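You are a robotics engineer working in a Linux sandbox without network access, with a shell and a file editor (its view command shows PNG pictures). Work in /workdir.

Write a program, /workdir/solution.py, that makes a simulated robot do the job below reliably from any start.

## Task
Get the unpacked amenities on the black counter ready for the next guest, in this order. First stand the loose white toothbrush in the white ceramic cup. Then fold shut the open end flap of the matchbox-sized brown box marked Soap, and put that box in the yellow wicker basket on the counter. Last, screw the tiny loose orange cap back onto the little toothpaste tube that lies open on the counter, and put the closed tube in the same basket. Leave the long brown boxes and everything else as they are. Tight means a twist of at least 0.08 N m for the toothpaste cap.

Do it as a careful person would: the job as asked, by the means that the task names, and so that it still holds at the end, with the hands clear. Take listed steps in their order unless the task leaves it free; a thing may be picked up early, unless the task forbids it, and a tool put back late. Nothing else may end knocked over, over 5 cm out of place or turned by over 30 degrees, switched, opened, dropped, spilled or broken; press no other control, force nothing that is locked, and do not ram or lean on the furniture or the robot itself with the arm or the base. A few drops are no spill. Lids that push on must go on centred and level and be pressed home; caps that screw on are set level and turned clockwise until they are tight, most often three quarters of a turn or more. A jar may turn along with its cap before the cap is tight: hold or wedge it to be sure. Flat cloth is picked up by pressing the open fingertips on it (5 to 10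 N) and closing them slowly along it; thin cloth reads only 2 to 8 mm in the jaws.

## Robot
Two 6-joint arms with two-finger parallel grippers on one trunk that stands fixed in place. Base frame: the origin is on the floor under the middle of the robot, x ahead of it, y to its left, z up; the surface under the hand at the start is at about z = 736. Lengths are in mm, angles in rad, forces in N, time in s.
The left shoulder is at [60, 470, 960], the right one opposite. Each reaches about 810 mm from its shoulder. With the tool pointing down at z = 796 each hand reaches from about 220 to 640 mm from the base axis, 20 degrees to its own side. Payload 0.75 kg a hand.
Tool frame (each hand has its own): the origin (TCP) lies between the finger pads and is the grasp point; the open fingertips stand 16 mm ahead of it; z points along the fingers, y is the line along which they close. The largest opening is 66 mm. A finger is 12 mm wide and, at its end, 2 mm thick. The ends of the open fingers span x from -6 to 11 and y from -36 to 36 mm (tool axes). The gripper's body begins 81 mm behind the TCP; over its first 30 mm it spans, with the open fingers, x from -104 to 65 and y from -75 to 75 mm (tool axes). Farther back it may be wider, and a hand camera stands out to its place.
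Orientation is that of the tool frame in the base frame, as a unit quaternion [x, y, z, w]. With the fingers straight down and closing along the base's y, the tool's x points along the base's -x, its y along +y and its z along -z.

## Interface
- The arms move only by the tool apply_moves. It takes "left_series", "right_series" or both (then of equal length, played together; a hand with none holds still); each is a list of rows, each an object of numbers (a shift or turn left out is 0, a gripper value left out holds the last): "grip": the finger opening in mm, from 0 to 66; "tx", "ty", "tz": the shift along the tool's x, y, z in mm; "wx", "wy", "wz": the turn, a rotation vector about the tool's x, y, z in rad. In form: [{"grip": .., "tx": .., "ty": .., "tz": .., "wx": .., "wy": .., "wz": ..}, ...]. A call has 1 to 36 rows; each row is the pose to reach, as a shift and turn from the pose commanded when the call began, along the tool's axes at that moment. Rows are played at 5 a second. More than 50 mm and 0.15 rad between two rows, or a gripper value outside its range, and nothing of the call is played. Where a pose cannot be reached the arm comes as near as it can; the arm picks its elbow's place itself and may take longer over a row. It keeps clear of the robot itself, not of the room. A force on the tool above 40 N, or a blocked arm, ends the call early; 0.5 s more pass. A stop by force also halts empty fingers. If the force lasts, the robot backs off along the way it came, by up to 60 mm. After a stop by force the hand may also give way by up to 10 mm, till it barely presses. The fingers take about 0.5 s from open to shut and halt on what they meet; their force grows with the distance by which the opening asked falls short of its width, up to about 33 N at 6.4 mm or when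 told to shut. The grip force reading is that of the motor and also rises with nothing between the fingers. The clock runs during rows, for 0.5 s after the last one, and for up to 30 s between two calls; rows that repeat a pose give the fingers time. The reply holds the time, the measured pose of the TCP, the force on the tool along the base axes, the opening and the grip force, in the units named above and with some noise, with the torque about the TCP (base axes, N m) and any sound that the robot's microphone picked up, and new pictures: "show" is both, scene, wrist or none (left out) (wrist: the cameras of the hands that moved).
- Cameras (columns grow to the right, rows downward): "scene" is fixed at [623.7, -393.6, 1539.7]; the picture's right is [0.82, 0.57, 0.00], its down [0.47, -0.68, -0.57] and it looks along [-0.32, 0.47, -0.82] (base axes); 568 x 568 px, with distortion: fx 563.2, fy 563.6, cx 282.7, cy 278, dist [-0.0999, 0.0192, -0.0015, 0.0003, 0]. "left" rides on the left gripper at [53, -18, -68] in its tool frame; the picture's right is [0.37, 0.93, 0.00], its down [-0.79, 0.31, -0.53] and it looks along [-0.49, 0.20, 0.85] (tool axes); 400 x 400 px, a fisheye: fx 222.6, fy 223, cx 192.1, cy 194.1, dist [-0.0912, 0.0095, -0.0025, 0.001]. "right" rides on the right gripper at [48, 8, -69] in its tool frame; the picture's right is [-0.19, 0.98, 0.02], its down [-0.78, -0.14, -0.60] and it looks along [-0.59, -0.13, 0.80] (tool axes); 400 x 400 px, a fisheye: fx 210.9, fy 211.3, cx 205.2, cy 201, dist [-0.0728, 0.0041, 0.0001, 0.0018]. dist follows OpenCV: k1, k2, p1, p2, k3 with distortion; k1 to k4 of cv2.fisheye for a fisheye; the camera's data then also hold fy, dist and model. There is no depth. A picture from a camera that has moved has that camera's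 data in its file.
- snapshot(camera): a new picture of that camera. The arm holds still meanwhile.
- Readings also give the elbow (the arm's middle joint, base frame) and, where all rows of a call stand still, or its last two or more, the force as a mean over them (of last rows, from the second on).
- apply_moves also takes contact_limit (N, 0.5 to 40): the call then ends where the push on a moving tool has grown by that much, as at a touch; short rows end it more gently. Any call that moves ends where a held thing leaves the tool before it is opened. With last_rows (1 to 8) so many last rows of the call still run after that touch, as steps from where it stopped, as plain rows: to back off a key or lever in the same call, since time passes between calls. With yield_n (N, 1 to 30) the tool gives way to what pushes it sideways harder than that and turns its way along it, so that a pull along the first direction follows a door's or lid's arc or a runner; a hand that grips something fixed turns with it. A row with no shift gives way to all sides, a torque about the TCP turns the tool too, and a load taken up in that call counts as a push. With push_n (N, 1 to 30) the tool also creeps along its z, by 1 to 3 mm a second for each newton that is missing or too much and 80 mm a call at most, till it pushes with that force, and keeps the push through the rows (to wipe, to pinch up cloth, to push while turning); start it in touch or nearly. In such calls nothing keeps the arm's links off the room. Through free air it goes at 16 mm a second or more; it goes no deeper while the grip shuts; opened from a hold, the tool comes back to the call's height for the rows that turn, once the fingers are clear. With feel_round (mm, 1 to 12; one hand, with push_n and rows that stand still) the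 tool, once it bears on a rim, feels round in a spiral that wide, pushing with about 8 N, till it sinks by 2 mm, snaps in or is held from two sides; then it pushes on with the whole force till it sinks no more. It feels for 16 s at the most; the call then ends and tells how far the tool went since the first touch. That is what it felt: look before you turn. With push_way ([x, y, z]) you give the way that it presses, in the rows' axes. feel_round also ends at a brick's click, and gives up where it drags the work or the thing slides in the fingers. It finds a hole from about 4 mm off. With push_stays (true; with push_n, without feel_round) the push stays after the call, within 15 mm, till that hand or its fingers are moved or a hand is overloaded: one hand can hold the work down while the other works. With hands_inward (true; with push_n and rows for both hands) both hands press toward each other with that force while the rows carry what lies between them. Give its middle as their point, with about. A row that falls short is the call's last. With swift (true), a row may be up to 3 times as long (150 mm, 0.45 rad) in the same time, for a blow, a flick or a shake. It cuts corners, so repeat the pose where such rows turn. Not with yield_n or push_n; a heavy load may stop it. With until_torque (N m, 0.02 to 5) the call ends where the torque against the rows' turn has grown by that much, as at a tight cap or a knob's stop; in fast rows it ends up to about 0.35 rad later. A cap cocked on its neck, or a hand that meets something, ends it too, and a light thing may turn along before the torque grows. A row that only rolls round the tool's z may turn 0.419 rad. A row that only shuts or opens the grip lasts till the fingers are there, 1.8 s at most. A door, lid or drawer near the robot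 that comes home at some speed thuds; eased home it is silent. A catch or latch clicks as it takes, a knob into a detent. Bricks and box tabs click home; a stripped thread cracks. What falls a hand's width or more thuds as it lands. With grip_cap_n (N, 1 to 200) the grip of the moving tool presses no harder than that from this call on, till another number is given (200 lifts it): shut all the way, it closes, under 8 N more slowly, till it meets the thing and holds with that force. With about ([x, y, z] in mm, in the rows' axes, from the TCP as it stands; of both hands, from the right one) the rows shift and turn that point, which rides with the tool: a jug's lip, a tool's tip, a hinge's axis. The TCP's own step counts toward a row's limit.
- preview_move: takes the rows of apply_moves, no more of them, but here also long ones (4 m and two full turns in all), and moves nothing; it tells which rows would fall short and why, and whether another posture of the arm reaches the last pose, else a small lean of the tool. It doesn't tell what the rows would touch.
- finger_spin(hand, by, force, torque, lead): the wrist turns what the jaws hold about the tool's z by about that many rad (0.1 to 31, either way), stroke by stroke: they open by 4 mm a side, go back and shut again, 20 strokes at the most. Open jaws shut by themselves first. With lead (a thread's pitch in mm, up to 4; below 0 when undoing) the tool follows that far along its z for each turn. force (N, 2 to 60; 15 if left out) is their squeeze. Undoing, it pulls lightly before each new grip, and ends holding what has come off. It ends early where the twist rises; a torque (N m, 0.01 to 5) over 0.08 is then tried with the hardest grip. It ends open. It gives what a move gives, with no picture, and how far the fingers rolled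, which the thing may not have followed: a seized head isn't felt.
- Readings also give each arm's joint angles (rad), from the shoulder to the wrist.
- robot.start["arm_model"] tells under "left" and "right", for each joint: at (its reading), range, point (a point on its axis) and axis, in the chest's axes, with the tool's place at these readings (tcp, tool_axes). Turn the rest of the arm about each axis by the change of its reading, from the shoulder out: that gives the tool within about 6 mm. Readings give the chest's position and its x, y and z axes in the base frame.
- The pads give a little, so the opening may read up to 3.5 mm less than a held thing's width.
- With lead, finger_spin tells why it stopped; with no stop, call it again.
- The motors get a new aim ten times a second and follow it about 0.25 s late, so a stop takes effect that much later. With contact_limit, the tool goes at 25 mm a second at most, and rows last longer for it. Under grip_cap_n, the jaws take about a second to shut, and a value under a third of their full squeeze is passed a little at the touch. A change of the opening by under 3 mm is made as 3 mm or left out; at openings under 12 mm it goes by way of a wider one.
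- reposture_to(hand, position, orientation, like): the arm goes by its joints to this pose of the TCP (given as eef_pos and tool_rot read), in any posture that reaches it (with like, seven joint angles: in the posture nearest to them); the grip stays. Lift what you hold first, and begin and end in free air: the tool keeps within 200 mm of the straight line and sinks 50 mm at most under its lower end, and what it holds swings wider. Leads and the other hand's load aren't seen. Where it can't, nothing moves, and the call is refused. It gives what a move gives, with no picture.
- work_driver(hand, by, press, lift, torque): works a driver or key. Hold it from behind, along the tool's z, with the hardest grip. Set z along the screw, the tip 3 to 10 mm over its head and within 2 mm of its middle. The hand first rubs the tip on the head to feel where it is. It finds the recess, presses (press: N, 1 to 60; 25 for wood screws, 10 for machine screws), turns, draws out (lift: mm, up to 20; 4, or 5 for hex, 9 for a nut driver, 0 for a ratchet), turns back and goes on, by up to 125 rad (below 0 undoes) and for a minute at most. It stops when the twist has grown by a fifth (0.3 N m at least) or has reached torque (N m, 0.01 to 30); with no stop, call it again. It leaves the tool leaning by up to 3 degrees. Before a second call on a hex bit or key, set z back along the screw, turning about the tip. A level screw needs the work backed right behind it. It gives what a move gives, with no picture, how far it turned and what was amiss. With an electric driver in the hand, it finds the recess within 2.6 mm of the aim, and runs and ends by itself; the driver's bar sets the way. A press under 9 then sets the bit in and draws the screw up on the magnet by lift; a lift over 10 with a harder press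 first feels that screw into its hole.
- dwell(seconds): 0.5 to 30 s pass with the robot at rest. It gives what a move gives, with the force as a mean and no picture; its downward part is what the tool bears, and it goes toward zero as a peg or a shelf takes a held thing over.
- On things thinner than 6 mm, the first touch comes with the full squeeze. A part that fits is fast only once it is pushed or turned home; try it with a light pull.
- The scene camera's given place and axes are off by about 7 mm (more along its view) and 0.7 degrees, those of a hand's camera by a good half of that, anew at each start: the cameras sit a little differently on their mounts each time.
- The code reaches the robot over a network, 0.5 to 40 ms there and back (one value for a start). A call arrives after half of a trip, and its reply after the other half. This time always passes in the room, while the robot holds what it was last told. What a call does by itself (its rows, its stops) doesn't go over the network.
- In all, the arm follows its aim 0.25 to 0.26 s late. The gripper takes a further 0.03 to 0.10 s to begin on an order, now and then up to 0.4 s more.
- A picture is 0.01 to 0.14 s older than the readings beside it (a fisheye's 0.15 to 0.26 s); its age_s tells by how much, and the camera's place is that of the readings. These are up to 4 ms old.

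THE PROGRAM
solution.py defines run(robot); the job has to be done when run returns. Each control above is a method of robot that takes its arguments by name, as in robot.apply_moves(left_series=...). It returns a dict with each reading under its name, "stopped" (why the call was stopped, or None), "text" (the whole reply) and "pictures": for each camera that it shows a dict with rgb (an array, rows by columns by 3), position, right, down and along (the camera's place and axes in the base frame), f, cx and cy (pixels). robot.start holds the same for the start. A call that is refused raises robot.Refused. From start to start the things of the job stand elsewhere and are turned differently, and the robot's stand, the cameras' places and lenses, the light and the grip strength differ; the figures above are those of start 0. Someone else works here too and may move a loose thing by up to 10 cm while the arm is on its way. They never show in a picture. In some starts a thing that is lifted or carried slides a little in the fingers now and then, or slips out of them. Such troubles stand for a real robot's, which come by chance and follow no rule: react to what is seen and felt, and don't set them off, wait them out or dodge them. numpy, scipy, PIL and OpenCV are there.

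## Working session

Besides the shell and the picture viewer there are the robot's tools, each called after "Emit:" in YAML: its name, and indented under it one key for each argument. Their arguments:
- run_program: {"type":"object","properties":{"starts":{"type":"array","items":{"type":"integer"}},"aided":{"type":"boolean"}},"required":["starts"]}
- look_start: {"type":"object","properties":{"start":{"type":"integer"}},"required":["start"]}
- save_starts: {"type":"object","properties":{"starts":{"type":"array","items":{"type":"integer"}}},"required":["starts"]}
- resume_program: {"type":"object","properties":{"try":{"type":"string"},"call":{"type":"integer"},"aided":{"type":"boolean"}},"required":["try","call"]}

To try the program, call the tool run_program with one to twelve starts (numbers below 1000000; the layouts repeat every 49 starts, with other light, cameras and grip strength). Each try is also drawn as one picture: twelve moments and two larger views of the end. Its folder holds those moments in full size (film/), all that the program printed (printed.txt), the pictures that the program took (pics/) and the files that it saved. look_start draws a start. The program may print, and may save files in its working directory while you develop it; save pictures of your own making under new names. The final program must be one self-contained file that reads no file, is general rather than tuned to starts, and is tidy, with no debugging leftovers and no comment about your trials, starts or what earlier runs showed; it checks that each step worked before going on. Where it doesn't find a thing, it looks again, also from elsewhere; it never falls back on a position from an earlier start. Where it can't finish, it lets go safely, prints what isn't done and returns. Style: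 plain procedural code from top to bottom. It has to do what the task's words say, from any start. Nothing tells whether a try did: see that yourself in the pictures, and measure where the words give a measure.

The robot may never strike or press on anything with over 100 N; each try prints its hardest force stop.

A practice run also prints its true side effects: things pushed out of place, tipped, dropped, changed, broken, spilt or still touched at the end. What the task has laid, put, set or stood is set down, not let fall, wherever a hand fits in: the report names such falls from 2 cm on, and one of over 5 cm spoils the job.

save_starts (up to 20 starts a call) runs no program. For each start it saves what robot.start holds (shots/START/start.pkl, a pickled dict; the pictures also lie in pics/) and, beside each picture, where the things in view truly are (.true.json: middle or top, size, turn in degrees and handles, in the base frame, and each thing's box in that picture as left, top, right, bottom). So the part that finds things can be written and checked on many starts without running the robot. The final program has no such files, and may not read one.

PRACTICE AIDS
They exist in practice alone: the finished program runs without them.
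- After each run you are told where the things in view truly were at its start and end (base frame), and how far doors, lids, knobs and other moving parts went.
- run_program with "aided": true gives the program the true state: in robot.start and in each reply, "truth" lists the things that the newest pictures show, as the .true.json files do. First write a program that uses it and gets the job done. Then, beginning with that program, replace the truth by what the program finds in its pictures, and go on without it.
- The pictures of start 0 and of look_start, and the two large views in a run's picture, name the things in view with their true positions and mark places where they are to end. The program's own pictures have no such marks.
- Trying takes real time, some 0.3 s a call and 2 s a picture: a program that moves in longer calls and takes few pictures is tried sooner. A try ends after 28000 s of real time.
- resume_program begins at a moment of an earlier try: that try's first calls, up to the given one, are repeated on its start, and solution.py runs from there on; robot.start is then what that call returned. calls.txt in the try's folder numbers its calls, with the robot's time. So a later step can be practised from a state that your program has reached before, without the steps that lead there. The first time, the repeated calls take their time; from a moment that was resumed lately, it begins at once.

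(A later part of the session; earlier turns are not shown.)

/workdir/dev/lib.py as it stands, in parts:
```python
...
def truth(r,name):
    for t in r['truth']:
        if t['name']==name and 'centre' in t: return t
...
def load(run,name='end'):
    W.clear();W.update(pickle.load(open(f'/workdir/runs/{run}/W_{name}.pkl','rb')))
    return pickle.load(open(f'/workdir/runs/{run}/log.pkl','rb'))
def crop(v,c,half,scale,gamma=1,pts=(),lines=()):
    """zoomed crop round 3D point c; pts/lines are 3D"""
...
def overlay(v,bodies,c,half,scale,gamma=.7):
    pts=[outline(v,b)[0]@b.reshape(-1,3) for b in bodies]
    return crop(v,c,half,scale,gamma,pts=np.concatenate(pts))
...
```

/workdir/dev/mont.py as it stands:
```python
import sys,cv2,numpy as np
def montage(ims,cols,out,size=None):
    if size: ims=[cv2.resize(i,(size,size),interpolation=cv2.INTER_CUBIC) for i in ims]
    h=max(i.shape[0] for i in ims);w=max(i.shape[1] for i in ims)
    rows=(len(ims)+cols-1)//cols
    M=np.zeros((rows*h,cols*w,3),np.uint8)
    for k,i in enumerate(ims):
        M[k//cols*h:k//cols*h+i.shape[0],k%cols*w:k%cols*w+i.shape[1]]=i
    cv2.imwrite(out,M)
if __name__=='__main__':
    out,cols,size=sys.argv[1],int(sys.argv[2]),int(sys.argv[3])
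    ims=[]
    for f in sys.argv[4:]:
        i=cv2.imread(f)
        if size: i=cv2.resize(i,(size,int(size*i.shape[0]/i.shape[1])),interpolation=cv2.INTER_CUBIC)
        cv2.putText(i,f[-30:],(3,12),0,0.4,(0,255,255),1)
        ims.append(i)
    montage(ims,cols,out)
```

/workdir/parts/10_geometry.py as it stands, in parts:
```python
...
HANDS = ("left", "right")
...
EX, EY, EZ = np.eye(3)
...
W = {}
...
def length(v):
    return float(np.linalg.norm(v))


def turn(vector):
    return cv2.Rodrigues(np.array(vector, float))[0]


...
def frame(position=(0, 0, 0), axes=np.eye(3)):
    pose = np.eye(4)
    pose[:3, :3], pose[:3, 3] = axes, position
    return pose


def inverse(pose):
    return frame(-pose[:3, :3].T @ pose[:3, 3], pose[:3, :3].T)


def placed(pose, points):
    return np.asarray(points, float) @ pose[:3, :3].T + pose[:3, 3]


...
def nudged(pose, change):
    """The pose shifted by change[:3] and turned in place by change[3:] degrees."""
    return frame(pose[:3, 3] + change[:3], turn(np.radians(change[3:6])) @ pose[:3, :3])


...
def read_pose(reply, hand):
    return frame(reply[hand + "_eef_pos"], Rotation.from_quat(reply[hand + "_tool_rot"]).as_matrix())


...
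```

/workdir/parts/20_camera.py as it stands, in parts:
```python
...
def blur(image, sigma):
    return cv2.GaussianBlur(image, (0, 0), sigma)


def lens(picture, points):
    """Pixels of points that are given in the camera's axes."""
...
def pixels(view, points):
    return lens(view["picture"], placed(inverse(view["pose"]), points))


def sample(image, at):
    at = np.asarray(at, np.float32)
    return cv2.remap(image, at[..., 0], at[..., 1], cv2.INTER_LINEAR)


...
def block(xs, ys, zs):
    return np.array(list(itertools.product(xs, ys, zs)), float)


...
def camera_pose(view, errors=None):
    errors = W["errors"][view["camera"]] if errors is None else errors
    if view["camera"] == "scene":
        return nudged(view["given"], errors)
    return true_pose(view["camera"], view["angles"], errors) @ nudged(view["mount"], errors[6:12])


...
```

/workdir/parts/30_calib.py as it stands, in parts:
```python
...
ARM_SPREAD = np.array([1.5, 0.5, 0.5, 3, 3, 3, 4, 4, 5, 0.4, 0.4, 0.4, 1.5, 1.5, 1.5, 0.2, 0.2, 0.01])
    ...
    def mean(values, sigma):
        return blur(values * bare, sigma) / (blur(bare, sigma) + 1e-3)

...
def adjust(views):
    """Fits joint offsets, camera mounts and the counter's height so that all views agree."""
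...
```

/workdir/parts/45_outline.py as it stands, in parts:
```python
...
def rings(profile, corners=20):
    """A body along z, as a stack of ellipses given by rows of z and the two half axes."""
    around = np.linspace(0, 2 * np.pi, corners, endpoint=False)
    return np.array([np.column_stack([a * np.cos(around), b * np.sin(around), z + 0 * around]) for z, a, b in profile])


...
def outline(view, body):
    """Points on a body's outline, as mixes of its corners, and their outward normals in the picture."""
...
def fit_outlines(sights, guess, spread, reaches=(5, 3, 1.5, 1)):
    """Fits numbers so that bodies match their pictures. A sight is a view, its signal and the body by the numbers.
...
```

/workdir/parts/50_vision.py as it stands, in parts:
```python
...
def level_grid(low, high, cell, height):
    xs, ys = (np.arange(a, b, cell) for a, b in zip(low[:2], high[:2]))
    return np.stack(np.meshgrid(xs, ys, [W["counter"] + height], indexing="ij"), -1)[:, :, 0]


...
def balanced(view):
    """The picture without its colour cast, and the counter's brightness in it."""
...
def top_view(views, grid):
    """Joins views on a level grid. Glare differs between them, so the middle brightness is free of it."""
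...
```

View /tmp/a.png

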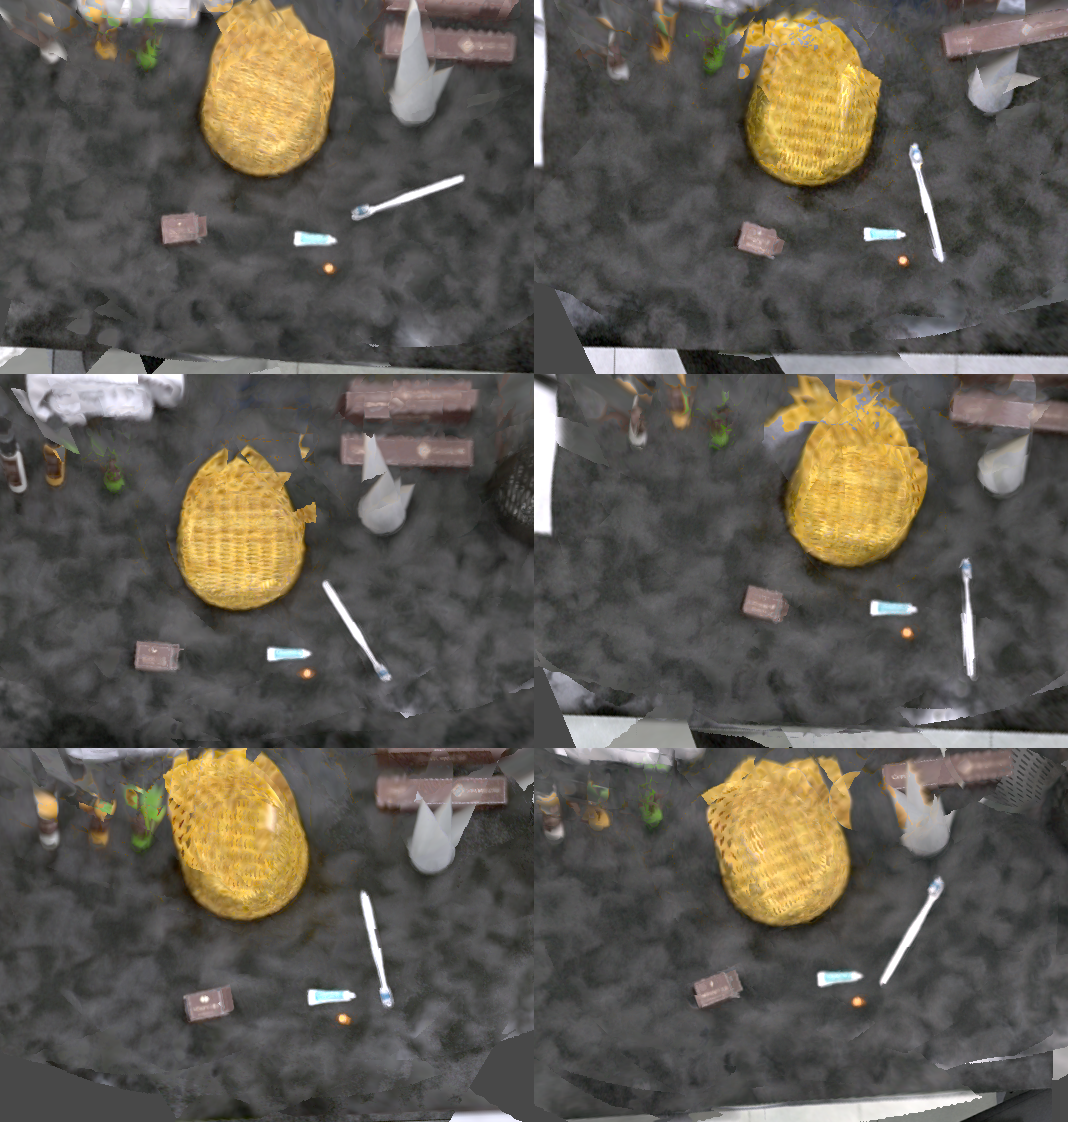

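```bash
cd /workdir && cat > dev/t1.py <<'EOF'
exec(open('/workdir/dev/lib.py').read())
for s in (1,3,6,11,14,18):
    L=load('023_start%d'%s)
    r=L[-1][2]
    out=[]
    for n,h,rad in (('toothbrush',5,2),('toothpaste tube',9,3),('toothpaste cap',9,3),('soap box',16,12),('counter basket',10,30)):
        t=truth(r,n);c=np.array(t['centre'])
        T=top_view(W['S'],level_grid(c-rad,c+rad,1,h))
        out.append(np.median(T.reshape(-1,3),0).round(1))
    print(s,*out,[round(balanced(v)[1]) for v in W['S']])
print([t for t in r['truth'] if t['name'] in ('toothbrush','soap box','right end flap','toothpaste cap','toothpaste tube')], W['counter'])
EOF
python3 dev/t1.py; for r in 017 018 019 020; do echo $r; grep -av '^$' runs/${r}_start0/printed.txt | grep lag | tail -12| cut -c1-130; done
```

```text
1 [7.2 7.1 7.5] [4.2 5.8 6.1] [5.4 3.8 2.4] [3.5 2.7 2.7] [5.3 3.9 1.8] [22, 34, 25, 33, 26, 26, 35]
3 [5.5 5.4 6.1] [4.1 5.6 6.3] [3.  1.7 1.1] [3.6 2.9 2.9] [4.7 3.5 1.1] [30, 21, 33, 24, 26, 33, 24]
6 [7.9 7.7 8.3] [3.8 5.3 5.9] [6.7 4.6 2.7] [3.  2.4 2.4] [5.  3.7 1.4] [28, 27, 32, 25, 29, 33, 25]
11 [7.9 7.7 8.4] [1.2 1.3 1.3] [1.  0.8 0.7] [3.1 2.5 2.4] [5.1 3.7 1.2] [32, 25, 33, 27, 24, 32, 28]
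14 [8.3 8.3 9.4] [3.9 6.1 7. ] [8.5 5.2 3. ] [3.4 2.7 2.6] [4.7 3.4 1.1] [24, 21, 28, 22, 21, 26, 21]
18 [8.8 8.  8.3] [3.8 5.6 5.9] [7.4 4.4 2.4] [3.1 2.5 2.4] [5.2 3.8 1.5] [25, 28, 28, 30, 25, 30, 30]
[{'name': 'toothbrush', 'centre': [484.0, -167.0, 746.0], 'size': [177.0, 10.0, 12.0], 'yaw': -30.0, 'tilt': 0, 'foot_top_z': [740.0, 753.0]}, {'name': 'right end flap', 'centre': [407.0, 98.0, 759.0], 'handles': [[408.0, 95.0, 761.0]], 'moves': 'turns', 'axis': [-0.94, -0.34, 0.0], 'pivot': [405.0, 105.0, 756.0], 'now': 114.5, 'shut_open': [0.0, 165.0]}, {'name': 'soap box', 'centre': [396.0, 130.0, 748.0], 'size': [51.0, 37.0, 16.0], 'yaw': -70.0, 'tilt': 0, 'foot_top_z': [740.0, 756.0]}, {'name': 'toothpaste tube', 'centre': [417.0, -61.0, 746.0], 'size': [19.0, 13.0, 62.0], 'yaw': 3.0, 'tilt': 90, 'foot_top_z': [740.0, 753.0]}, {'name': 'toothpaste cap', 'centre': [380.0, -88.0, 745.0], 'size': [11.0, 11.0, 11.0], 'yaw': -123.0, 'tilt': 0, 'foot_top_z': [740.0, 751.0]}] 740.3447797774004
017
[1 t=244] open [ 1.2  -1.01 -8.  ] q7 2.033 lag 0.005 F 5.5 0.9 T 0.10 0.07 13.2 20.5 0.1 tube [350.0, 61.0, 875.0] 1.0/58 cap [35
018
[1 t=244] open [ 1.2  -1.01 -8.  ] q7 2.033 lag 0.005 F 5.1 0.8 T 0.07 0.07 13.2 20.5 0.1 tube [350.0, 61.0, 875.0] 1.0/58 cap [35
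[2 t=247] back [ 6.73  0.94 -7.35] q7 -2.759 lag -0.001 F -9.3 1.7 T 0.07 0.08 13.2 20.5 0.1 tube [348.0, 61.0, 875.0] 1.0/67 cap 
[4 t=250] shut [ 6.97  1.87 -7.  ] q7 -2.756 lag -0.004 F -2.1 1.4 T -0.08 0.01 13.2 9.9 33.3 tube [348.0, 61.0, 875.0] 1.0/67 cap
[6 t=252] 0 [ 6.78  1.22 -6.48] q7 -2.272 lag 0.013 F -2.4 1.0 T 0.20 0.03 13.2 9.9 33.0 tube [349.0, 61.0, 875.0] 1.0/63 cap [350
[8 t=254] 1 [ 8.11 -0.89 -6.41] q7 -1.778 lag 0.019 F -2.1 1.0 T 0.29 0.04 13.2 7.9 32.8 tube [350.0, 61.0, 875.0] -2.0/59 cap [35
[10 t=257] 2 [ 7.97 -4.38 -6.77] q7 -1.255 lag -0.004 F 1.0 -0.6 T -0.04 -0.27 11.9 7.6 32.6 tube [351.0, 63.0, 874.0] -23.0/60 ca
[12 t=260] 3 [ 6.99 -7.99 -6.04] q7 -0.771 lag 0.002 F 0.3 0.7 T 0.07 0.16 11.6 0.0 22.8 tube [353.0, 65.0, 874.0] -26.0/59 cap [3
[14 t=262] 4 [ 7.46 -8.98 -5.48] q7 -0.279 lag 0.009 F -2.0 -0.0 T 0.15 0.07 11.6 0.0 22.6 tube [354.0, 65.0, 874.0] -26.0/59 cap 
[16 t=264] 5 [ 8.17 -9.12 -5.34] q7 0.220 lag 0.009 F -2.8 -0.9 T 0.13 0.18 11.6 0.0 22.9 tube [354.0, 66.0, 874.0] -25.0/59 cap [
[18 t=267] 6 [  9.6  -10.77  -5.32] q7 0.737 lag -0.009 F 1.8 1.2 T -0.04 0.21 11.6 0.0 22.3 tube [354.0, 66.0, 874.0] -26.0/59 ca
[20 t=269] 7 [  9.74 -10.33  -5.26] q7 1.230 lag -0.002 F -0.9 -0.0 T -0.04 0.15 11.6 0.0 23.0 tube [354.0, 66.0, 874.0] -26.0/59 
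[22 t=272] 8 [  8.39 -13.61  -5.38] q7 1.712 lag 0.016 F -2.0 -1.4 T 0.18 -0.06 11.9 0.0 23.2 tube [355.0, 67.0, 874.0] -23.0/62 c
019
[11 t=234] 0 [ 0.78 -0.49 -1.93] q7 -2.255 lag -0.005 F 13.0 0.4 T -0.08 0.14 11.9 26.9 10.2 33.1 tube [351.0, 62.0, 875.0] 1.0/55
[12 t=236] 1 [ 0.37 -0.53 -1.98] q7 -1.761 lag 0.002 F 9.6 -0.8 T 0.02 0.10 11.9 27.1 10.2 32.8 tube [353.0, 63.0, 875.0] 2.0/55 c
[13 t=238] 2 [ 0.04 -0.93 -2.41] q7 -1.253 lag -0.006 F 7.8 -1.8 T -0.02 -0.12 11.9 26.5 10.2 33.2 tube [353.0, 63.0, 875.0] 2.0/5
[14 t=240] 3 [ 0.01 -1.22 -2.26] q7 -0.768 lag 0.008 F 7.2 -0.8 T 0.14 0.01 11.9 26.5 10.2 32.5 tube [353.0, 63.0, 875.0] 2.0/56 c
[15 t=241] 4 [-0.26 -1.21 -2.4 ] q7 -0.255 lag -0.005 F 6.3 -2.3 T -0.00 -0.16 11.9 26.1 10.2 33.5 tube [352.0, 63.0, 874.0] 2.0/5
[16 t=243] 5 [-0.48 -0.76 -2.39] q7 0.237 lag 0.002 F 5.4 -1.3 T 0.13 -0.16 11.9 27.1 10.2 33.1 tube [352.0, 63.0, 874.0] 2.0/56 c
[17 t=245] 6 [-0.28 -0.68 -2.71] q7 0.730 lag 0.008 F 4.1 -1.0 T 0.09 -0.19 11.9 26.6 10.2 32.9 tube [352.0, 63.0, 874.0] 2.0/56 c
[18 t=247] 7 [-0.35 -0.16 -2.88] q7 1.234 lag 0.003 F 6.2 -0.1 T 0.05 0.02 11.9 26.2 10.2 32.8 tube [351.0, 62.0, 874.0] 2.0/57 ca
[19 t=248] 8 [-0.23 -0.01 -3.08] q7 1.735 lag 0.002 F 2.3 0.2 T 0.03 0.09 11.9 26.4 10.2 32.9 tube [351.0, 62.0, 874.0] 2.0/57 cap
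[20 t=251] 9 [-0.38  0.54 -3.45] q7 2.220 lag 0.018 F 2.1 -0.0 T 0.27 0.09 11.9 25.8 10.6 32.8 tube [351.0, 62.0, 875.0] 2.0/57 ca
[21 t=252] 10 [ 0.14  1.4  -3.31] q7 2.724 lag 0.014 F 4.1 -0.1 T 0.28 0.12 11.9 26.1 10.6 33.1 tube [350.0, 61.0, 875.0] 1.0/57 c
[22 t=253] end [ 0.05  1.4  -3.26] q7 2.724 lag 0.014 F 4.1 -0.7 T 0.29 0.11 11.9 26.3 10.2 32.8 tube [350.0, 61.0, 875.0] 1.0/57 
020
[2 t=273] end [10.3  -0.82 19.4 ] q7 -1.414 lag 0.003 F -8.2 -0.3 T 0.10 0.19 11.9 26.9 65.7 0.1 tube [350.0, 62.0, 874.0] 2.0/56 
[4 t=278] end [11.85 -0.85 20.  ] q7 -1.415 lag -0.002 F -5.9 0.3 T -0.08 0.21 11.9 26.1 0.0 23.3 tube [350.0, 62.0, 874.0] 2.0/56
```

```bash
cd /workdir && cat > dev/t1.py <<'EOF'
exec(open('/workdir/dev/lib.py').read())
for run in ['023_start%d'%s for s in (1,3,6,11,14,18)]+['005_start5','006_start2']:
    L=load(run)
    for n in ('toothbrush','toothpaste tube','toothpaste cap','soap box','counter basket','toothbrush cup'):
        last=None
        for i,(_,_,r) in enumerate(L):
            t=truth(r,n) if r.get('truth') else None
            if t:
                if last is not None and length(np.subtract(t['centre'],last['centre']))>2:
                    print(run,n,i,r['time_s'],last['centre'],last['yaw'],'->',t['centre'],t['yaw'],[L[i-1][2][h+'_eef_pos'] for h in HANDS],[r[h+'_eef_pos'] for h in HANDS])
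                last=t
EOF
python3 dev/t1.py
```

```text
005_start5 counter basket 6 19.3 [553.0, 89.0, 769.0] 19.0 -> [525.0, 37.0, 769.0] 19.0 [[429.5, 149.8, 877.4], [430.9, -148.3, 876.1]] [[351.9, 280.3, 855.6], [352.5, -278.8, 858.0]]
```

```bash
cd /workdir && cat > dev/t1.py <<'EOF'
exec(open('/workdir/dev/lib.py').read())
L=load('023_start11')
for t in L[-1][2]['truth']: print(t['name'],t.get('centre'),t.get('size'),end=' | ')
EOF
python3 dev/t1.py
```

```text
toothbrush [381.0, -254.0, 739.0] [177.0, 10.0, 12.0] | toothbrush cup None [40.0, 40.0] | right end flap [396.0, 30.0, 756.0] None | soap box [404.0, 59.0, 741.0] [51.0, 37.0, 16.0] | counter basket [557.0, -76.0, 768.0] [206.0, 212.0, 70.0] | toothpaste tube [397.0, -141.0, 740.0] [19.0, 13.0, 65.0] | toothpaste cap [360.0, -160.0, 739.0] [11.0, 11.0, 11.0] | left end flap [411.0, 84.0, 740.0] None | toothbrush cup [604.0, -304.0, 783.0] [72.0, 70.0, 100.0] | lotion bottle cap [664.0, 242.0, 801.0] [22.0, 22.0, 15.0] | 
```

```bash
cd /workdir && cat > dev/t1.py <<'EOF'
exec(open('/workdir/dev/lib.py').read())
np.set_printoptions(precision=1)
for s in (1,3,6,11,14,18):
    L=load('023_start%d'%s)
    r=L[-1][2]
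    out=[]
    for n,h,rad in (('toothpaste cap',8,25),):
        t=truth(r,n);c=np.array(t['centre'])
        g=level_grid(c-rad,c+rad,1,h)
        T=top_view(W['S'],g);w=np.clip(T[...,0]-T[...,2]-1.5,0,1)
        out.append((g*w[...,None]).sum((0,1))/w.sum()-c)
    print(s,out[0][:2],round(W['counter']-t['foot_top_z'][0],1),r['chest position'],L[0][2]['chest position'],W['arm']['left']['points'][1],W['errors']['scene'])
    print('  ',W['errors']['left'],'\n  ',W['errors']['right'])
EOF
python3 dev/t1.py
```

```text
1 [ 3.3 -2.3] 0.1 [0.0, 0.1, 960.1] [0.0, 0.1, 960.1] [ 60.  470.  960.1] [ 7.8  3.6 -1.3  0.1  0.4 -0.7]
   [-0.3  0.2 -0.   2.4 -2.4 -4.1  1.5 -2.2 -6.3 -0.1 -0.7  0.1 -0.5  1.9 -0.5 -0.1 -0.1  0. ] 
   [-1.2  0.1  0.   2.2 -0.1 -1.3  7.4  4.5 -1.6 -0.4 -0.5 -0.   0.2 -2.   0.5  0.3 -0.  -0. ]
3 [ 3.1 -5.4] 0.6 [0.0, 0.0, 959.9] [0.0, 0.0, 959.9] [ 60.  470.  959.9] [ 5.  -3.8 -3.5  0.5  0.1 -0.5]
   [ 0.5  0.1 -0.4 -0.4 -2.2  5.9 -1.1  0.6 -7.8  0.2 -0.2 -0.1 -0.4 -2.1 -0.3 -0.1  0.2 -0. ] 
   [ 1.7  0.3 -0.1 -6.6 -0.5 -2.7 -3.2  3.7  4.6  0.  -0.2 -0.1  0.2  2.2  0.4 -0.3 -0.1  0. ]
6 [ 1.8 -0.1] 0.9 [-0.2, 0.0, 960.0] [-0.2, 0.0, 960.0] [ 60. 470. 960.] [ 0.   1.2  1.8 -0.6  0.3  0. ]
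   [-0.6  0.2 -0.4  1.   0.4  1.   5.5  2.9 -7.8  0.1  0.2 -0.1  0.1 -0.4 -0.  -0.1  0.1  0. ] 
   [ 0.7  0.1 -0.2 -1.7 -0.8 -3.8  1.3  4.1  4.2 -0.1 -0.  -0.1 -0.1  0.4 -0.   0.   0.2  0. ]
11 [11.8  0.6] 1.9 [-0.0, 0.2, 960.0] [-0.0, 0.2, 960.0] [ 60. 470. 960.] [ 9.8  6.6  2.3  0.1 -0.5 -0.3]
   [-0.4  0.1 -0.6  0.1 -1.6  3.4 -1.  -3.8 -3.6 -0.2 -0.3 -0.  -0.2 -1.3 -0.6 -0.   0.1  0. ] 
   [ 0.9 -0.  -0.3 -2.  -3.5 -1.2  6.6  3.  -6.1 -0.  -0.3 -0.  -0.2  1.   0.5  0.1  0.2  0. ]
14 [ 0.5 -0.8] 0.6 [-0.1, -0.0, 960.0] [-0.1, -0.0, 960.0] [ 60. 470. 960.] [ 0.7 10.9 -7.7 -0.1 -0.4 -0.6]
   [ 0.9  0.4 -0.2 -2.6 -0.   0.   6.6  0.1 -2.5 -0.2  0.3 -0.  -0.2 -1.1 -0.4  0.1 -0.2 -0. ] 
   [ 0.5  0.1 -0.  -1.3 -0.3 -3.  -3.9 -1.4  3.4 -0.  -0.4 -0.1  0.2  0.7  0.6  0.1  0.1  0. ]
18 [-0.4  2.7] 0.3 [0.1, -0.0, 960.2] [0.1, -0.0, 960.2] [ 60.  470.  960.2] [ 8.  12.4 -1.8 -0.  -0.1  0.4]
   [-0.   0.1 -0.4 -1.1  2.  -3.5  5.8  0.5 -5.7  0.  -0.2  0.   0.4 -0.2 -0.7  0.1 -0.   0. ] 
   [-0.2  0.1  0.4  1.8 -1.5  4.2 -3.9 -2.7 -2.1 -0.1  0.   0.1 -0.7 -0.2  0.7  0.2 -0.2 -0. ]
```

```bash
cd /workdir && cat > dev/t1.py <<'EOF'
exec(open('/workdir/dev/lib.py').read())
np.set_printoptions(precision=1)
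ARM_SPREAD[12:]=[5,5,3,.3,.3,.01]
for s in (1,3,6,11,14,18):
    L=load('023_start%d'%s)
    r=L[-1][2]
    V=W['views'];q=W['S'][0]['angles'];q2=W['S'][1]['angles']
    sc=adjust(V)
    for v in W['S']: v['pose']=camera_pose(v)
    out=[]
    for n,h,rad in (('toothpaste cap',8,25),):
        t=truth(r,n);c=np.array(t['centre'])
        g=level_grid(c-rad,c+rad,1,h)
        T=top_view(W['S'],g);w=np.clip(T[...,0]-T[...,2]-1.5,0,1)
        out.append((g*w[...,None]).sum((0,1))/w.sum()-c)
    print(s,round(sc,3),out[0][:2],round(W['counter']-t['foot_top_z'][0],1),W['errors']['scene'])
    print('  ',W['errors']['left'],'\n  ',W['errors']['right'])
EOF
python3 dev/t1.py
```

```text
1 0.42 [ 2.9 -1.9] 0.1 [ 5.8  4.7 -1.1  0.1  0.4 -0.5]
   [-0.5  0.3 -0.1  2.3 -2.4 -4.1  1.4 -2.1 -6.4 -0.1 -0.7  0.1 -3.5  1.5 -0.5 -0.2 -0.2  0. ] 
   [-0.9  0.2 -0.   2.2 -0.1 -1.3  7.4  4.5 -1.7 -0.4 -0.5 -0.   1.2 -3.4  0.7  0.3 -0.  -0. ]
3 0.407 [ 3.1 -4. ] 0.9 [ 2.8 -1.9 -3.7  0.5  0.1 -0.3]
   [ 0.3 -0.  -0.3 -0.4 -2.2  5.9 -1.1  0.7 -7.8  0.2 -0.2 -0.1 -2.2 -2.5 -0.2 -0.1  0.2 -0. ] 
   [ 1.8  0.2  0.  -6.6 -0.5 -2.7 -3.2  3.8  4.6  0.  -0.2 -0.1  1.   3.3  0.8 -0.3 -0.2  0. ]
6 0.379 [ 1.6 -0.5] 0.8 [ 0.4  0.6  1.6 -0.6  0.3 -0. ]
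   [-0.5  0.2 -0.4  1.   0.4  1.   5.5  2.9 -7.8  0.1  0.2 -0.1  0.6 -0.6 -0.2 -0.1  0.1  0. ] 
   [ 0.6  0.1 -0.2 -1.7 -0.8 -3.8  1.3  4.1  4.2 -0.1 -0.  -0.1 -0.7  0.4 -0.1  0.   0.2  0. ]
11 0.403 [10.4 -0.3] 1.7 [ 8.2  5.5  2.   0.1 -0.5 -0.3]
   [-0.4  0.1 -0.5  0.1 -1.6  3.4 -1.  -3.8 -3.6 -0.2 -0.3 -0.  -1.5 -2.5 -0.9 -0.   0.1  0. ] 
   [ 0.8 -0.  -0.2 -2.  -3.6 -1.2  6.6  3.  -6.  -0.  -0.3 -0.  -1.7  0.3  0.6  0.   0.3  0. ]
14 0.378 [ 0.3 -1.8] 1.1 [ 1.8  9.6 -7.5 -0.1 -0.4 -0.4]
   [ 0.8  0.4 -0.2 -2.5 -0.   0.   6.6  0.1 -2.5 -0.2  0.3 -0.  -1.7 -3.  -0.2  0.  -0.3 -0. ] 
   [ 0.6  0.   0.  -1.3 -0.4 -3.  -3.9 -1.4  3.4  0.  -0.4 -0.1  1.  -0.7  1.3  0.1  0.1  0. ]
18 0.403 [-1.4 -0.2] 0.5 [ 4.2  9.5 -1.8  0.  -0.1  0.1]
   [ 0.3  0.1 -0.4 -1.1  2.  -3.5  5.8  0.5 -5.7  0.  -0.2  0.   1.9 -1.8 -0.7  0.1 -0.  -0. ] 
   [-0.5  0.2  0.4  1.8 -1.5  4.2 -3.9 -2.7 -2.1 -0.1  0.   0.1 -3.6 -1.9  1.   0.3 -0.2 -0. ]
```

```bash
cd /workdir && cat > dev/t1.py <<'EOF'
exec(open('/workdir/dev/lib.py').read())
ims=[]
L=load('022_start0')
print(W['X'].keys())
for k in list(W['X'])[:3]+list(W['X'])[-2:]:
    ims.append(crop(W['X'][k],[320,172,745],95,200/190,.6))
for s in (1,14,18):
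    L=load('023_start%d'%s)
    c=np.array(truth(L[-1][2],'soap box')['centre'])
    print([t['now'] for t in L[-1][2]['truth'] if t['name']=='right end flap'])
    vs=sorted([v for v in W['views']+W['S'] if (sample(v['free'],pixels(v,c+block((-25,25),(-35,35),(0,8)))[None])>0).all()],key=lambda v:length(v['pose'][:3,3]-c))
    for v in vs[:4]+vs[-1:]:
        h=50*v['picture']['f']/length(v['pose'][:3,3]-c)
        ims.append(crop(v,c,h,100/h,.6))
montage(ims,5,'/tmp/a.png')
EOF
python3 dev/t1.py
```

```text
dict_keys(['f0', 'f1', 'f2'])
[128.4]
[136.3]
[114.5]
```

View /tmp/a.png

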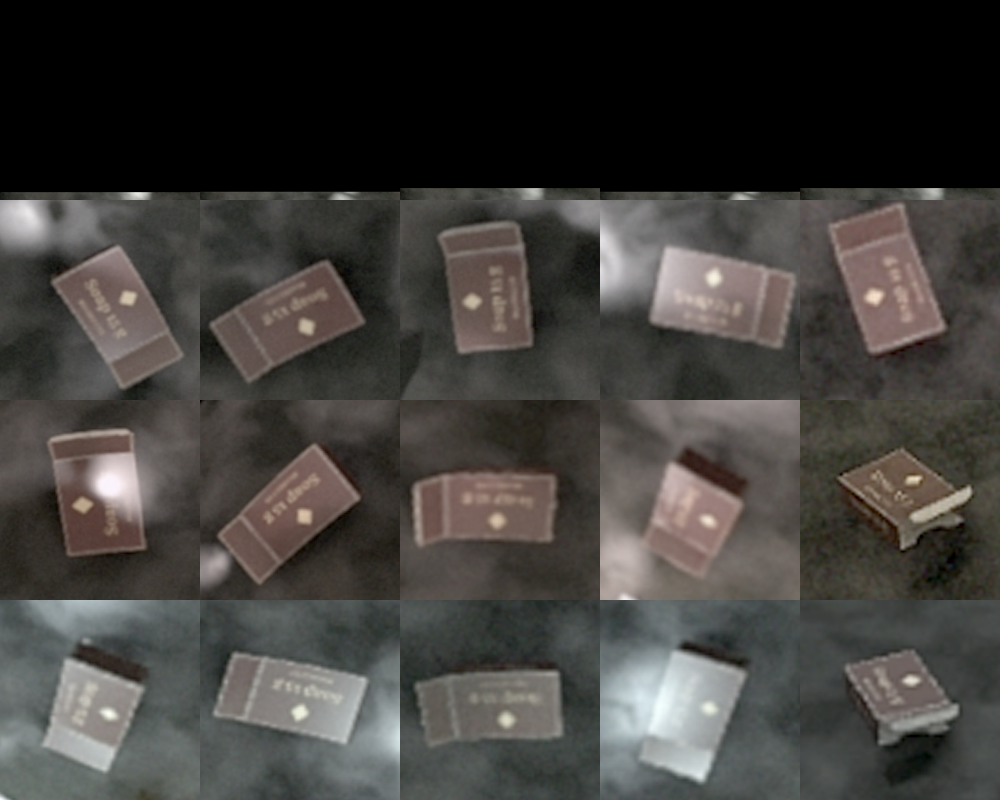

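```bash
cd /workdir && cat > parts/50_vision.py <<'EOF'
# ----------------------------------------------------------- finding things

def level_grid(low, high, cell, height):
    xs, ys = (np.arange(a, b, cell) for a, b in zip(low[:2], high[:2]))
    return np.stack(np.meshgrid(xs, ys, [W["counter"] + height], indexing="ij"), -1)[:, :, 0]


def colour_cast(camera):
    """The colour in which a camera shows the neutral counter."""
    colours = np.concatenate([sample(blur(view["picture"]["rgb"].astype(np.float32), 2), lens(view["picture"], view["rays"])[None])[0]
                              for view in W["views"] if view["camera"] == camera] or [np.ones((1, 3))])
    return np.median((colours + 1) / (colours.mean(1, keepdims=True) + 1), 0).astype(np.float32)


def balanced(view):
    """The picture without its colour cast, and the counter's brightness in it."""
    if "balanced" not in view:
        image = view["picture"]["rgb"].astype(np.float32) / colour_cast(view["camera"])
        at = pixels(view, level_grid((250, -400), (680, 400), 5, 0))
        counter = sample(image.mean(2), at)[sample(view["free"], at) > 0]
        view["balanced"] = image, float(np.clip(np.percentile(np.append(counter, 30), 35), 12, 45))
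    return view["balanced"]


def top_view(views, grid):
    """Joins views on a level grid, in units of the counter's brightness. The middle one of them is free of glare."""
    layers = []
    for view in views:
        image, level = balanced(view)
        at = pixels(view, grid)
        layers.append(np.where(sample(view["free"], at)[..., None] > 0, sample(image, at) / level, np.inf))
    layers = np.array(layers)
    light = layers.sum(3)
    middle = np.maximum(np.isfinite(light).sum(0) - 1, 0) // 2
    chosen = np.take_along_axis(np.argsort(light, 0), middle[None], 0)
    return np.nan_to_num(np.take_along_axis(layers, chosen[..., None], 0)[0], posinf=1.0).astype(np.float32)


def ramp(values, low, high):
    return np.clip((values - low) / (high - low), 0, 1)


def likeness(name, colours):
    """How much each cell of a top view has a thing's colour, and how much it speaks against a free rim round it."""
    red, green, blue = np.moveaxis(blur(colours, 0.7) + 0.01, -1, 0)
    white, warm = ramp(blue, 1.8, 4), ramp(red - blue, 0.5, 1.7)
    if name == "brush":
        return white, white
    if name == "tube":
        return white * (0.3 + 1.2 * ramp(green / red, 1.08, 1.25)), white
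    if name == "cap":
        return 1.3 * warm * ramp(red / green, 1.25, 1.45), 2 * warm
    if name == "box":
        brown = ramp(red, 1.2, 2) * ramp(red / green, 1.04, 1.14) * ramp(green / blue, 1.5, 1.2)
        return brown, brown
    if name == "cup":
        light = ramp(blue, 1.5, 2.5) * ramp(red / green, 1.22, 1.12)
        return light, light
    yellow = ramp(red, 1.2, 2) * ramp(green / blue, 1.2, 1.5) * ramp(red / green, 1.0, 1.1)
    return yellow, yellow


def lightness(view):
    return 0.8 * np.sqrt(blur(balanced(view)[0][..., 2], 0.5))


def redness(view):
    image = blur(balanced(view)[0], 0.6)
    return 0.8 * (np.sqrt(image[..., 0]) - 0.6 * np.sqrt(image[..., 2]))


def yellowness(view):
    image = blur(balanced(view)[0], 0.8) + 8
    return 3 * ramp(image[..., 0] / image[..., 2], 1.1, 1.7)


def fine_lines(view):
    shade = np.log(balanced(view)[0].mean(2) + 10)
    return np.clip(25 * (blur(shade, 0.7) - blur(shade, 2)), 0, 3)


# Each thing has its own axes with z along it. A lying thing's x points down, its z to the head, neck or flap.
BODY = {
    "brush": rings([(-88.5, 1.5, 2), (-83, 3, 5), (10, 3, 5.3), (40, 2.5, 3), (55, 2.5, 3), (63, 2.5, 5.5), (84, 2.5, 5.5),
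                    (88.5, 2, 2.5)], 12),
    "tube": rings([(0, 3.2, 3.2), (-5.8, 3.2, 3.2), (-7.7, 6.6, 6.6), (-33.5, 4.3, 7.3), (-63, 0.8, 10.1)]),
    "cap": rings([(0, 5.8, 5.8), (10.8, 5.8, 5.8)]),
    "box": rings([(-25.5, 0.1, 18.5), (25.5, 0.1, 18.5)], 4) - 8 * EX,
    "cup": rings([(0, 34, 34), (100, 36, 36)], 32),
    "basket": rings([(0, 88, 88), (46, 103, 103)], 48)}
SIGNAL = {"brush": lightness, "tube": lightness, "cap": redness, "box": fine_lines, "cup": lightness, "basket": yellowness}
AXIS_HEIGHT = {"brush": 3.5, "tube": 6.6, "box": 8.0}
FOOTPRINT = {"brush": (88, 4.5, 9), "tube": (31, 7.5, 9), "cap": (6, 6, 9), "box": (28, 18, 14), "cup": (34, 34, 20),
             "basket": (92, 92, 30)}
LEVELS = {"brush": (5,), "tube": (9,), "cap": (8,), "box": (16,), "cup": (6, 94), "basket": (8, 44)}
FLOOR = {"cup": 6.0, "basket": 10.0}


def resting(name, x, y, yaw, floor=0.0):
    """The pose of a thing that lies or stands on a level floor."""
    if name not in AXIS_HEIGHT:
        return frame((x, y, W["counter"] + floor), turn(EZ * yaw))
    return frame((x, y, W["counter"] + floor + AXIS_HEIGHT[name]), turn(EZ * yaw) @ turn(EY * np.pi / 2))


def middle_of(name):
    return EZ * (W["body"][name][..., 2].min() + W["body"][name][..., 2].max()) / 2


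def search(name, views, low, high, floor):
    """The likeliest few poses of a thing in an area, by its colour and footprint."""
    long, wide, rim = FOOTPRINT[name]
    cell = 4.0 if name in FLOOR else 2.0
    grids = [level_grid(low, high, cell, floor + level) for level in LEVELS[name]]
    inner, outer = np.min([likeness(name, top_view(views, grid)) for grid in grids], 0)
    half = int(np.hypot(long, wide) + rim) // int(cell) + 1
    across = np.moveaxis(np.mgrid[-half:half + 1, -half:half + 1], 0, -1) * cell
    yaws = np.arange(0, np.pi, 4 / long if long > wide else np.pi)
    scores = []
    for yaw in yaws:
        u, v = np.moveaxis(across @ turn(EZ * yaw)[:2, :2], -1, 0)
        outside = np.maximum(np.abs(u) - long, np.abs(v) - wide) if long > wide else np.hypot(u, v) - long
        inside, around = outside <= 0, (outside > rim / 3) & (outside < rim)
        scores.append(cv2.filter2D(inner, -1, inside / inside.sum()) - 1.5 * cv2.filter2D(outer, -1, around / around.sum()))
    best, poses = np.max(scores, 0), []
    while len(poses) < 3 and best.max() > max(0.25, 0.6 * np.max(scores)):
        i, j = np.unravel_index(best.argmax(), best.shape)
        yaw = yaws[np.argmax([score[i, j] for score in scores])]
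        poses.append(resting(name, *grids[0][i, j, :2], yaw, floor) @ frame(-middle_of(name) * (name in AXIS_HEIGHT)))
        cv2.circle(best, (int(j), int(i)), half, 0, -1)
    return poses


def nearest_views(views, points, count):
    """The views that show most of the points, the sharpest first."""
    shown = [view for view in views if sample(view["free"], pixels(view, points)[None]).mean() > 0.4]
    return sorted(shown, key=lambda view: length(view["pose"][:3, 3] - points.mean(0)) / view["picture"]["f"])[:count]


def refine(name, pose, views, reaches=(5, 3, 1.5)):
    """Fits a resting thing's outline. Returns its pose, its body at its real size and how well it fits."""
    middle = frame(placed(pose, middle_of(name)))

    def posed(x):
        return nudged(middle, np.array([x[0], x[1], x[2], 0, 0, x[3]])) @ inverse(middle) @ pose

    sights = [(view, SIGNAL[name](view), lambda x: placed(posed(x), W["body"][name] * (1 + x[4]))) for view in views]
    if not sights:
        return pose, W["body"][name], 0.0
    x, support = fit_outlines(sights, np.zeros(5), np.array([5, 5, 0.05, 5, 0.01]), reaches)
    return posed(x), W["body"][name] * (1 + x[4]), float(np.mean(sorted(support)[len(support) // 3:]))


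def reversed_pose(name, pose):
    return pose @ frame(2 * middle_of(name), turn(EX * np.pi))


def find(name, views, low=(200, -480), high=(760, 480), floor=0.0):
    """Looks for a thing in an area and notes its pose. Tells whether it is there."""
    for pose in search(name, views, low, high, floor):
        near = nearest_views(views, placed(pose, W["body"][name]).reshape(-1, 3), 4)
        tries = [pose, reversed_pose(name, pose)] if name in ("brush", "tube") else [pose]
        fits = [refine(name, tried, near, (8, 4, 2) if name in FLOOR else (4, 2, 1.5)) for tried in tries]
        W["debug"] = [round(fit[2], 2) for fit in fits]
        pose, body, support = max(fits, key=lambda fit: fit[2])
        if support > 0.35:
            W["pose"][name], W["body"][name] = pose, body
            return True
    return False


EOF
cat > dev/t2.py <<'EOF'
exec(open('/workdir/dev/lib.py').read())
np.set_printoptions(precision=1)
NAMES={'brush':'toothbrush','tube':'toothpaste tube','cap':'toothpaste cap','box':'soap box','cup':'toothbrush cup','basket':'counter basket'}
ims=[]
for s in (1,3,6,11,14,18):
    L=load('023_start%d'%s);r=L[-1][2]
    for sub in (slice(0,7),slice(4,7)):
        W['pose']={};W['body']=dict(BODY);V=W['S'][sub];print(s,end=' ');t0=time.time()
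        for n in NAMES:
            W['debug']=None
            if not find(n,V): print(n,'NONE',W['debug'],end=' | ');continue
            P=W['pose'][n];t=truth(r,NAMES[n]);c=placed(P,middle_of(n))
            yaw=np.degrees(np.arctan2(P[1,2],P[0,2]))
            print(n[:4],(c-t['centre'])[:2],'%.0f'%((yaw-t['yaw']+180)%360-180) if n in AXIS_HEIGHT else '','%.2f'%(np.ptp(W['body'][n][...,2])/np.ptp(BODY[n][...,2])),*W['debug'],end='|')
            if sub.start==0 and s in (3,14,18):
                b=placed(P,W['body'][n]);v=nearest_views(V,b.reshape(-1,3),1)[0];h=(FOOTPRINT[n][0]*1.1+12+30*(n=='cup'))*v['picture']['f']/length(v['pose'][:3,3]-c)
                ims.append(overlay(v,[b],c,h,85/h))
        print(' %.1fs'%(time.time()-t0))
montage(ims,6,'/tmp/a.png')
EOF
python3 dev/t2.py
```

```text
1 brus [ 2.1 -3.9] -1 1.02 0.92 0.85|tube [ 3.5 -2.8] -90 1.00 0.65 0.95|cap [ 3.5 -2.2]  1.00 0.86|box [ 4.5 -2.4] 179 1.04 0.94|cup [ 4.3 -4.9]  1.02 0.95|bask [ 2.6 -3.5]  1.06 0.71| 2.8s
1 brus [ 2.1 -3.7] -1 1.01 0.92 0.84|tube [ 3.4 -2.7] -90 1.00 0.78 0.94|cap [ 2.7 -2.8]  1.00 0.85|box [ 4.4 -2.2] 179 1.03 0.91|cup [ 3.5 -5.4]  1.01 0.97|bask [ 3.1 -2.9]  1.06 0.63| 2.2s
3 brus [ 5.5 -5.8] -1 1.02 0.94 0.81|tube [ 3.9 -5.7] -90 0.98 0.7 0.96|cap [ 3.4 -4.9]  1.00 0.87|box [ 5.5 -4.8] 180 1.03 0.91|cup [ 3.4 -8.4]  1.01 0.91|bask [ 4.3 -8.3]  1.06 0.65| 2.7s
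3 brus [ 4. -6.] -1 1.01 0.88 0.8|tube [ 3.7 -5.1] -90 0.99 0.73 0.95|cap [ 3.5 -4.7]  1.00 0.86|box [ 5.7 -4.8] 180 1.02 0.91|cup [  1.5 -12.2]  0.99 0.98|bask [ 4.7 -6.1]  1.05 0.57| 2.2s
6 brus [2.6 0. ] 0 1.02 0.85 0.94|tube [2.5 0.2] -90 1.00 0.64 0.96|cap [2.3 0.7]  1.00 0.86|box [1.  0.1] -179 1.03 0.93|cup [4.2 0.5]  1.02 0.97|bask [0.9 1. ]  1.05 0.7| 2.8s
6 brus [2.9 0.2] -0 1.02 0.91 0.95|tube [ 2.4 -0.2] -90 1.00 0.74 0.95|cap [ 2.  -0.6]  1.00 0.85|box [1.2 0.2] -179 1.03 0.92|cup [3.7 0.1]  1.02 0.92|bask [1.  1.1]  1.05 0.6| 2.3s
11 brus [12.1  0.8] 0 1.02 0.93 0.82|tube [11.2  2.5] -88 1.04 0.69 0.94|cap [12.   1.2]  1.01 0.87|box [9.8 2.1] 180 1.03 0.93|cup [11.5  0.9]  1.01 0.92|bask [8.8 1.6]  1.06 0.66| 2.8s
11 brus [11.3  1.1] -0 1.01 0.89 0.84|tube [10.8  2.5] -88 1.02 0.74 0.9|cap [11.9  1.1]  1.00 0.85|box [10.2  1.8] -180 1.02 0.9|cup [10.  -1.9]  0.99 0.98|bask [9.  3.8]  1.05 0.59| 2.2s
14 brus [2.  0.4] 0 1.02 0.78 0.94|tube [1.2 0.5] -90 1.05 0.66 0.95|cap [1.3 0.4]  1.01 0.88|box [-0.7  0.4] -179 1.03 0.93|cup [ 3.3 -0.1]  1.01 0.89|bask [-1.7  0.7]  1.06 0.7| 2.8s
14 brus [ 1.1 -0. ] 0 1.01 0.8 0.94|tube [1.3 0.6] -90 1.03 0.71 0.95|cap [1.3 0.3]  1.01 0.88|box [-0.9  1.3] -178 1.01 0.8|cup [4.8 2. ]  0.99 0.92|bask [-1.6 -1.7]  1.05 0.65| 2.5s
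18 brus [0.3 2.3] -0 1.02 0.83 0.92|tube [-0.7  3.4] -89 1.01 0.72 0.95|cap [-0.3  3.1]  1.01 0.87|box [-2.6  2.5] -179 1.03 0.87|cup [1.3 4.2]  1.01 0.9|bask [-2.   3.1]  1.06 0.78| 2.9s
18 brus [0.3 2.4] -0 1.02 0.89 0.92|tube [-0.6  3.2] -89 1.01 0.77 0.95|cap [-0.5  2.2]  1.00 0.87|box [-3.   2.6] -179 1.02 0.76|cup [1.7 5.9]  1.00 0.87|bask [-1.9  2.6]  1.05 0.7| 2.4s
```

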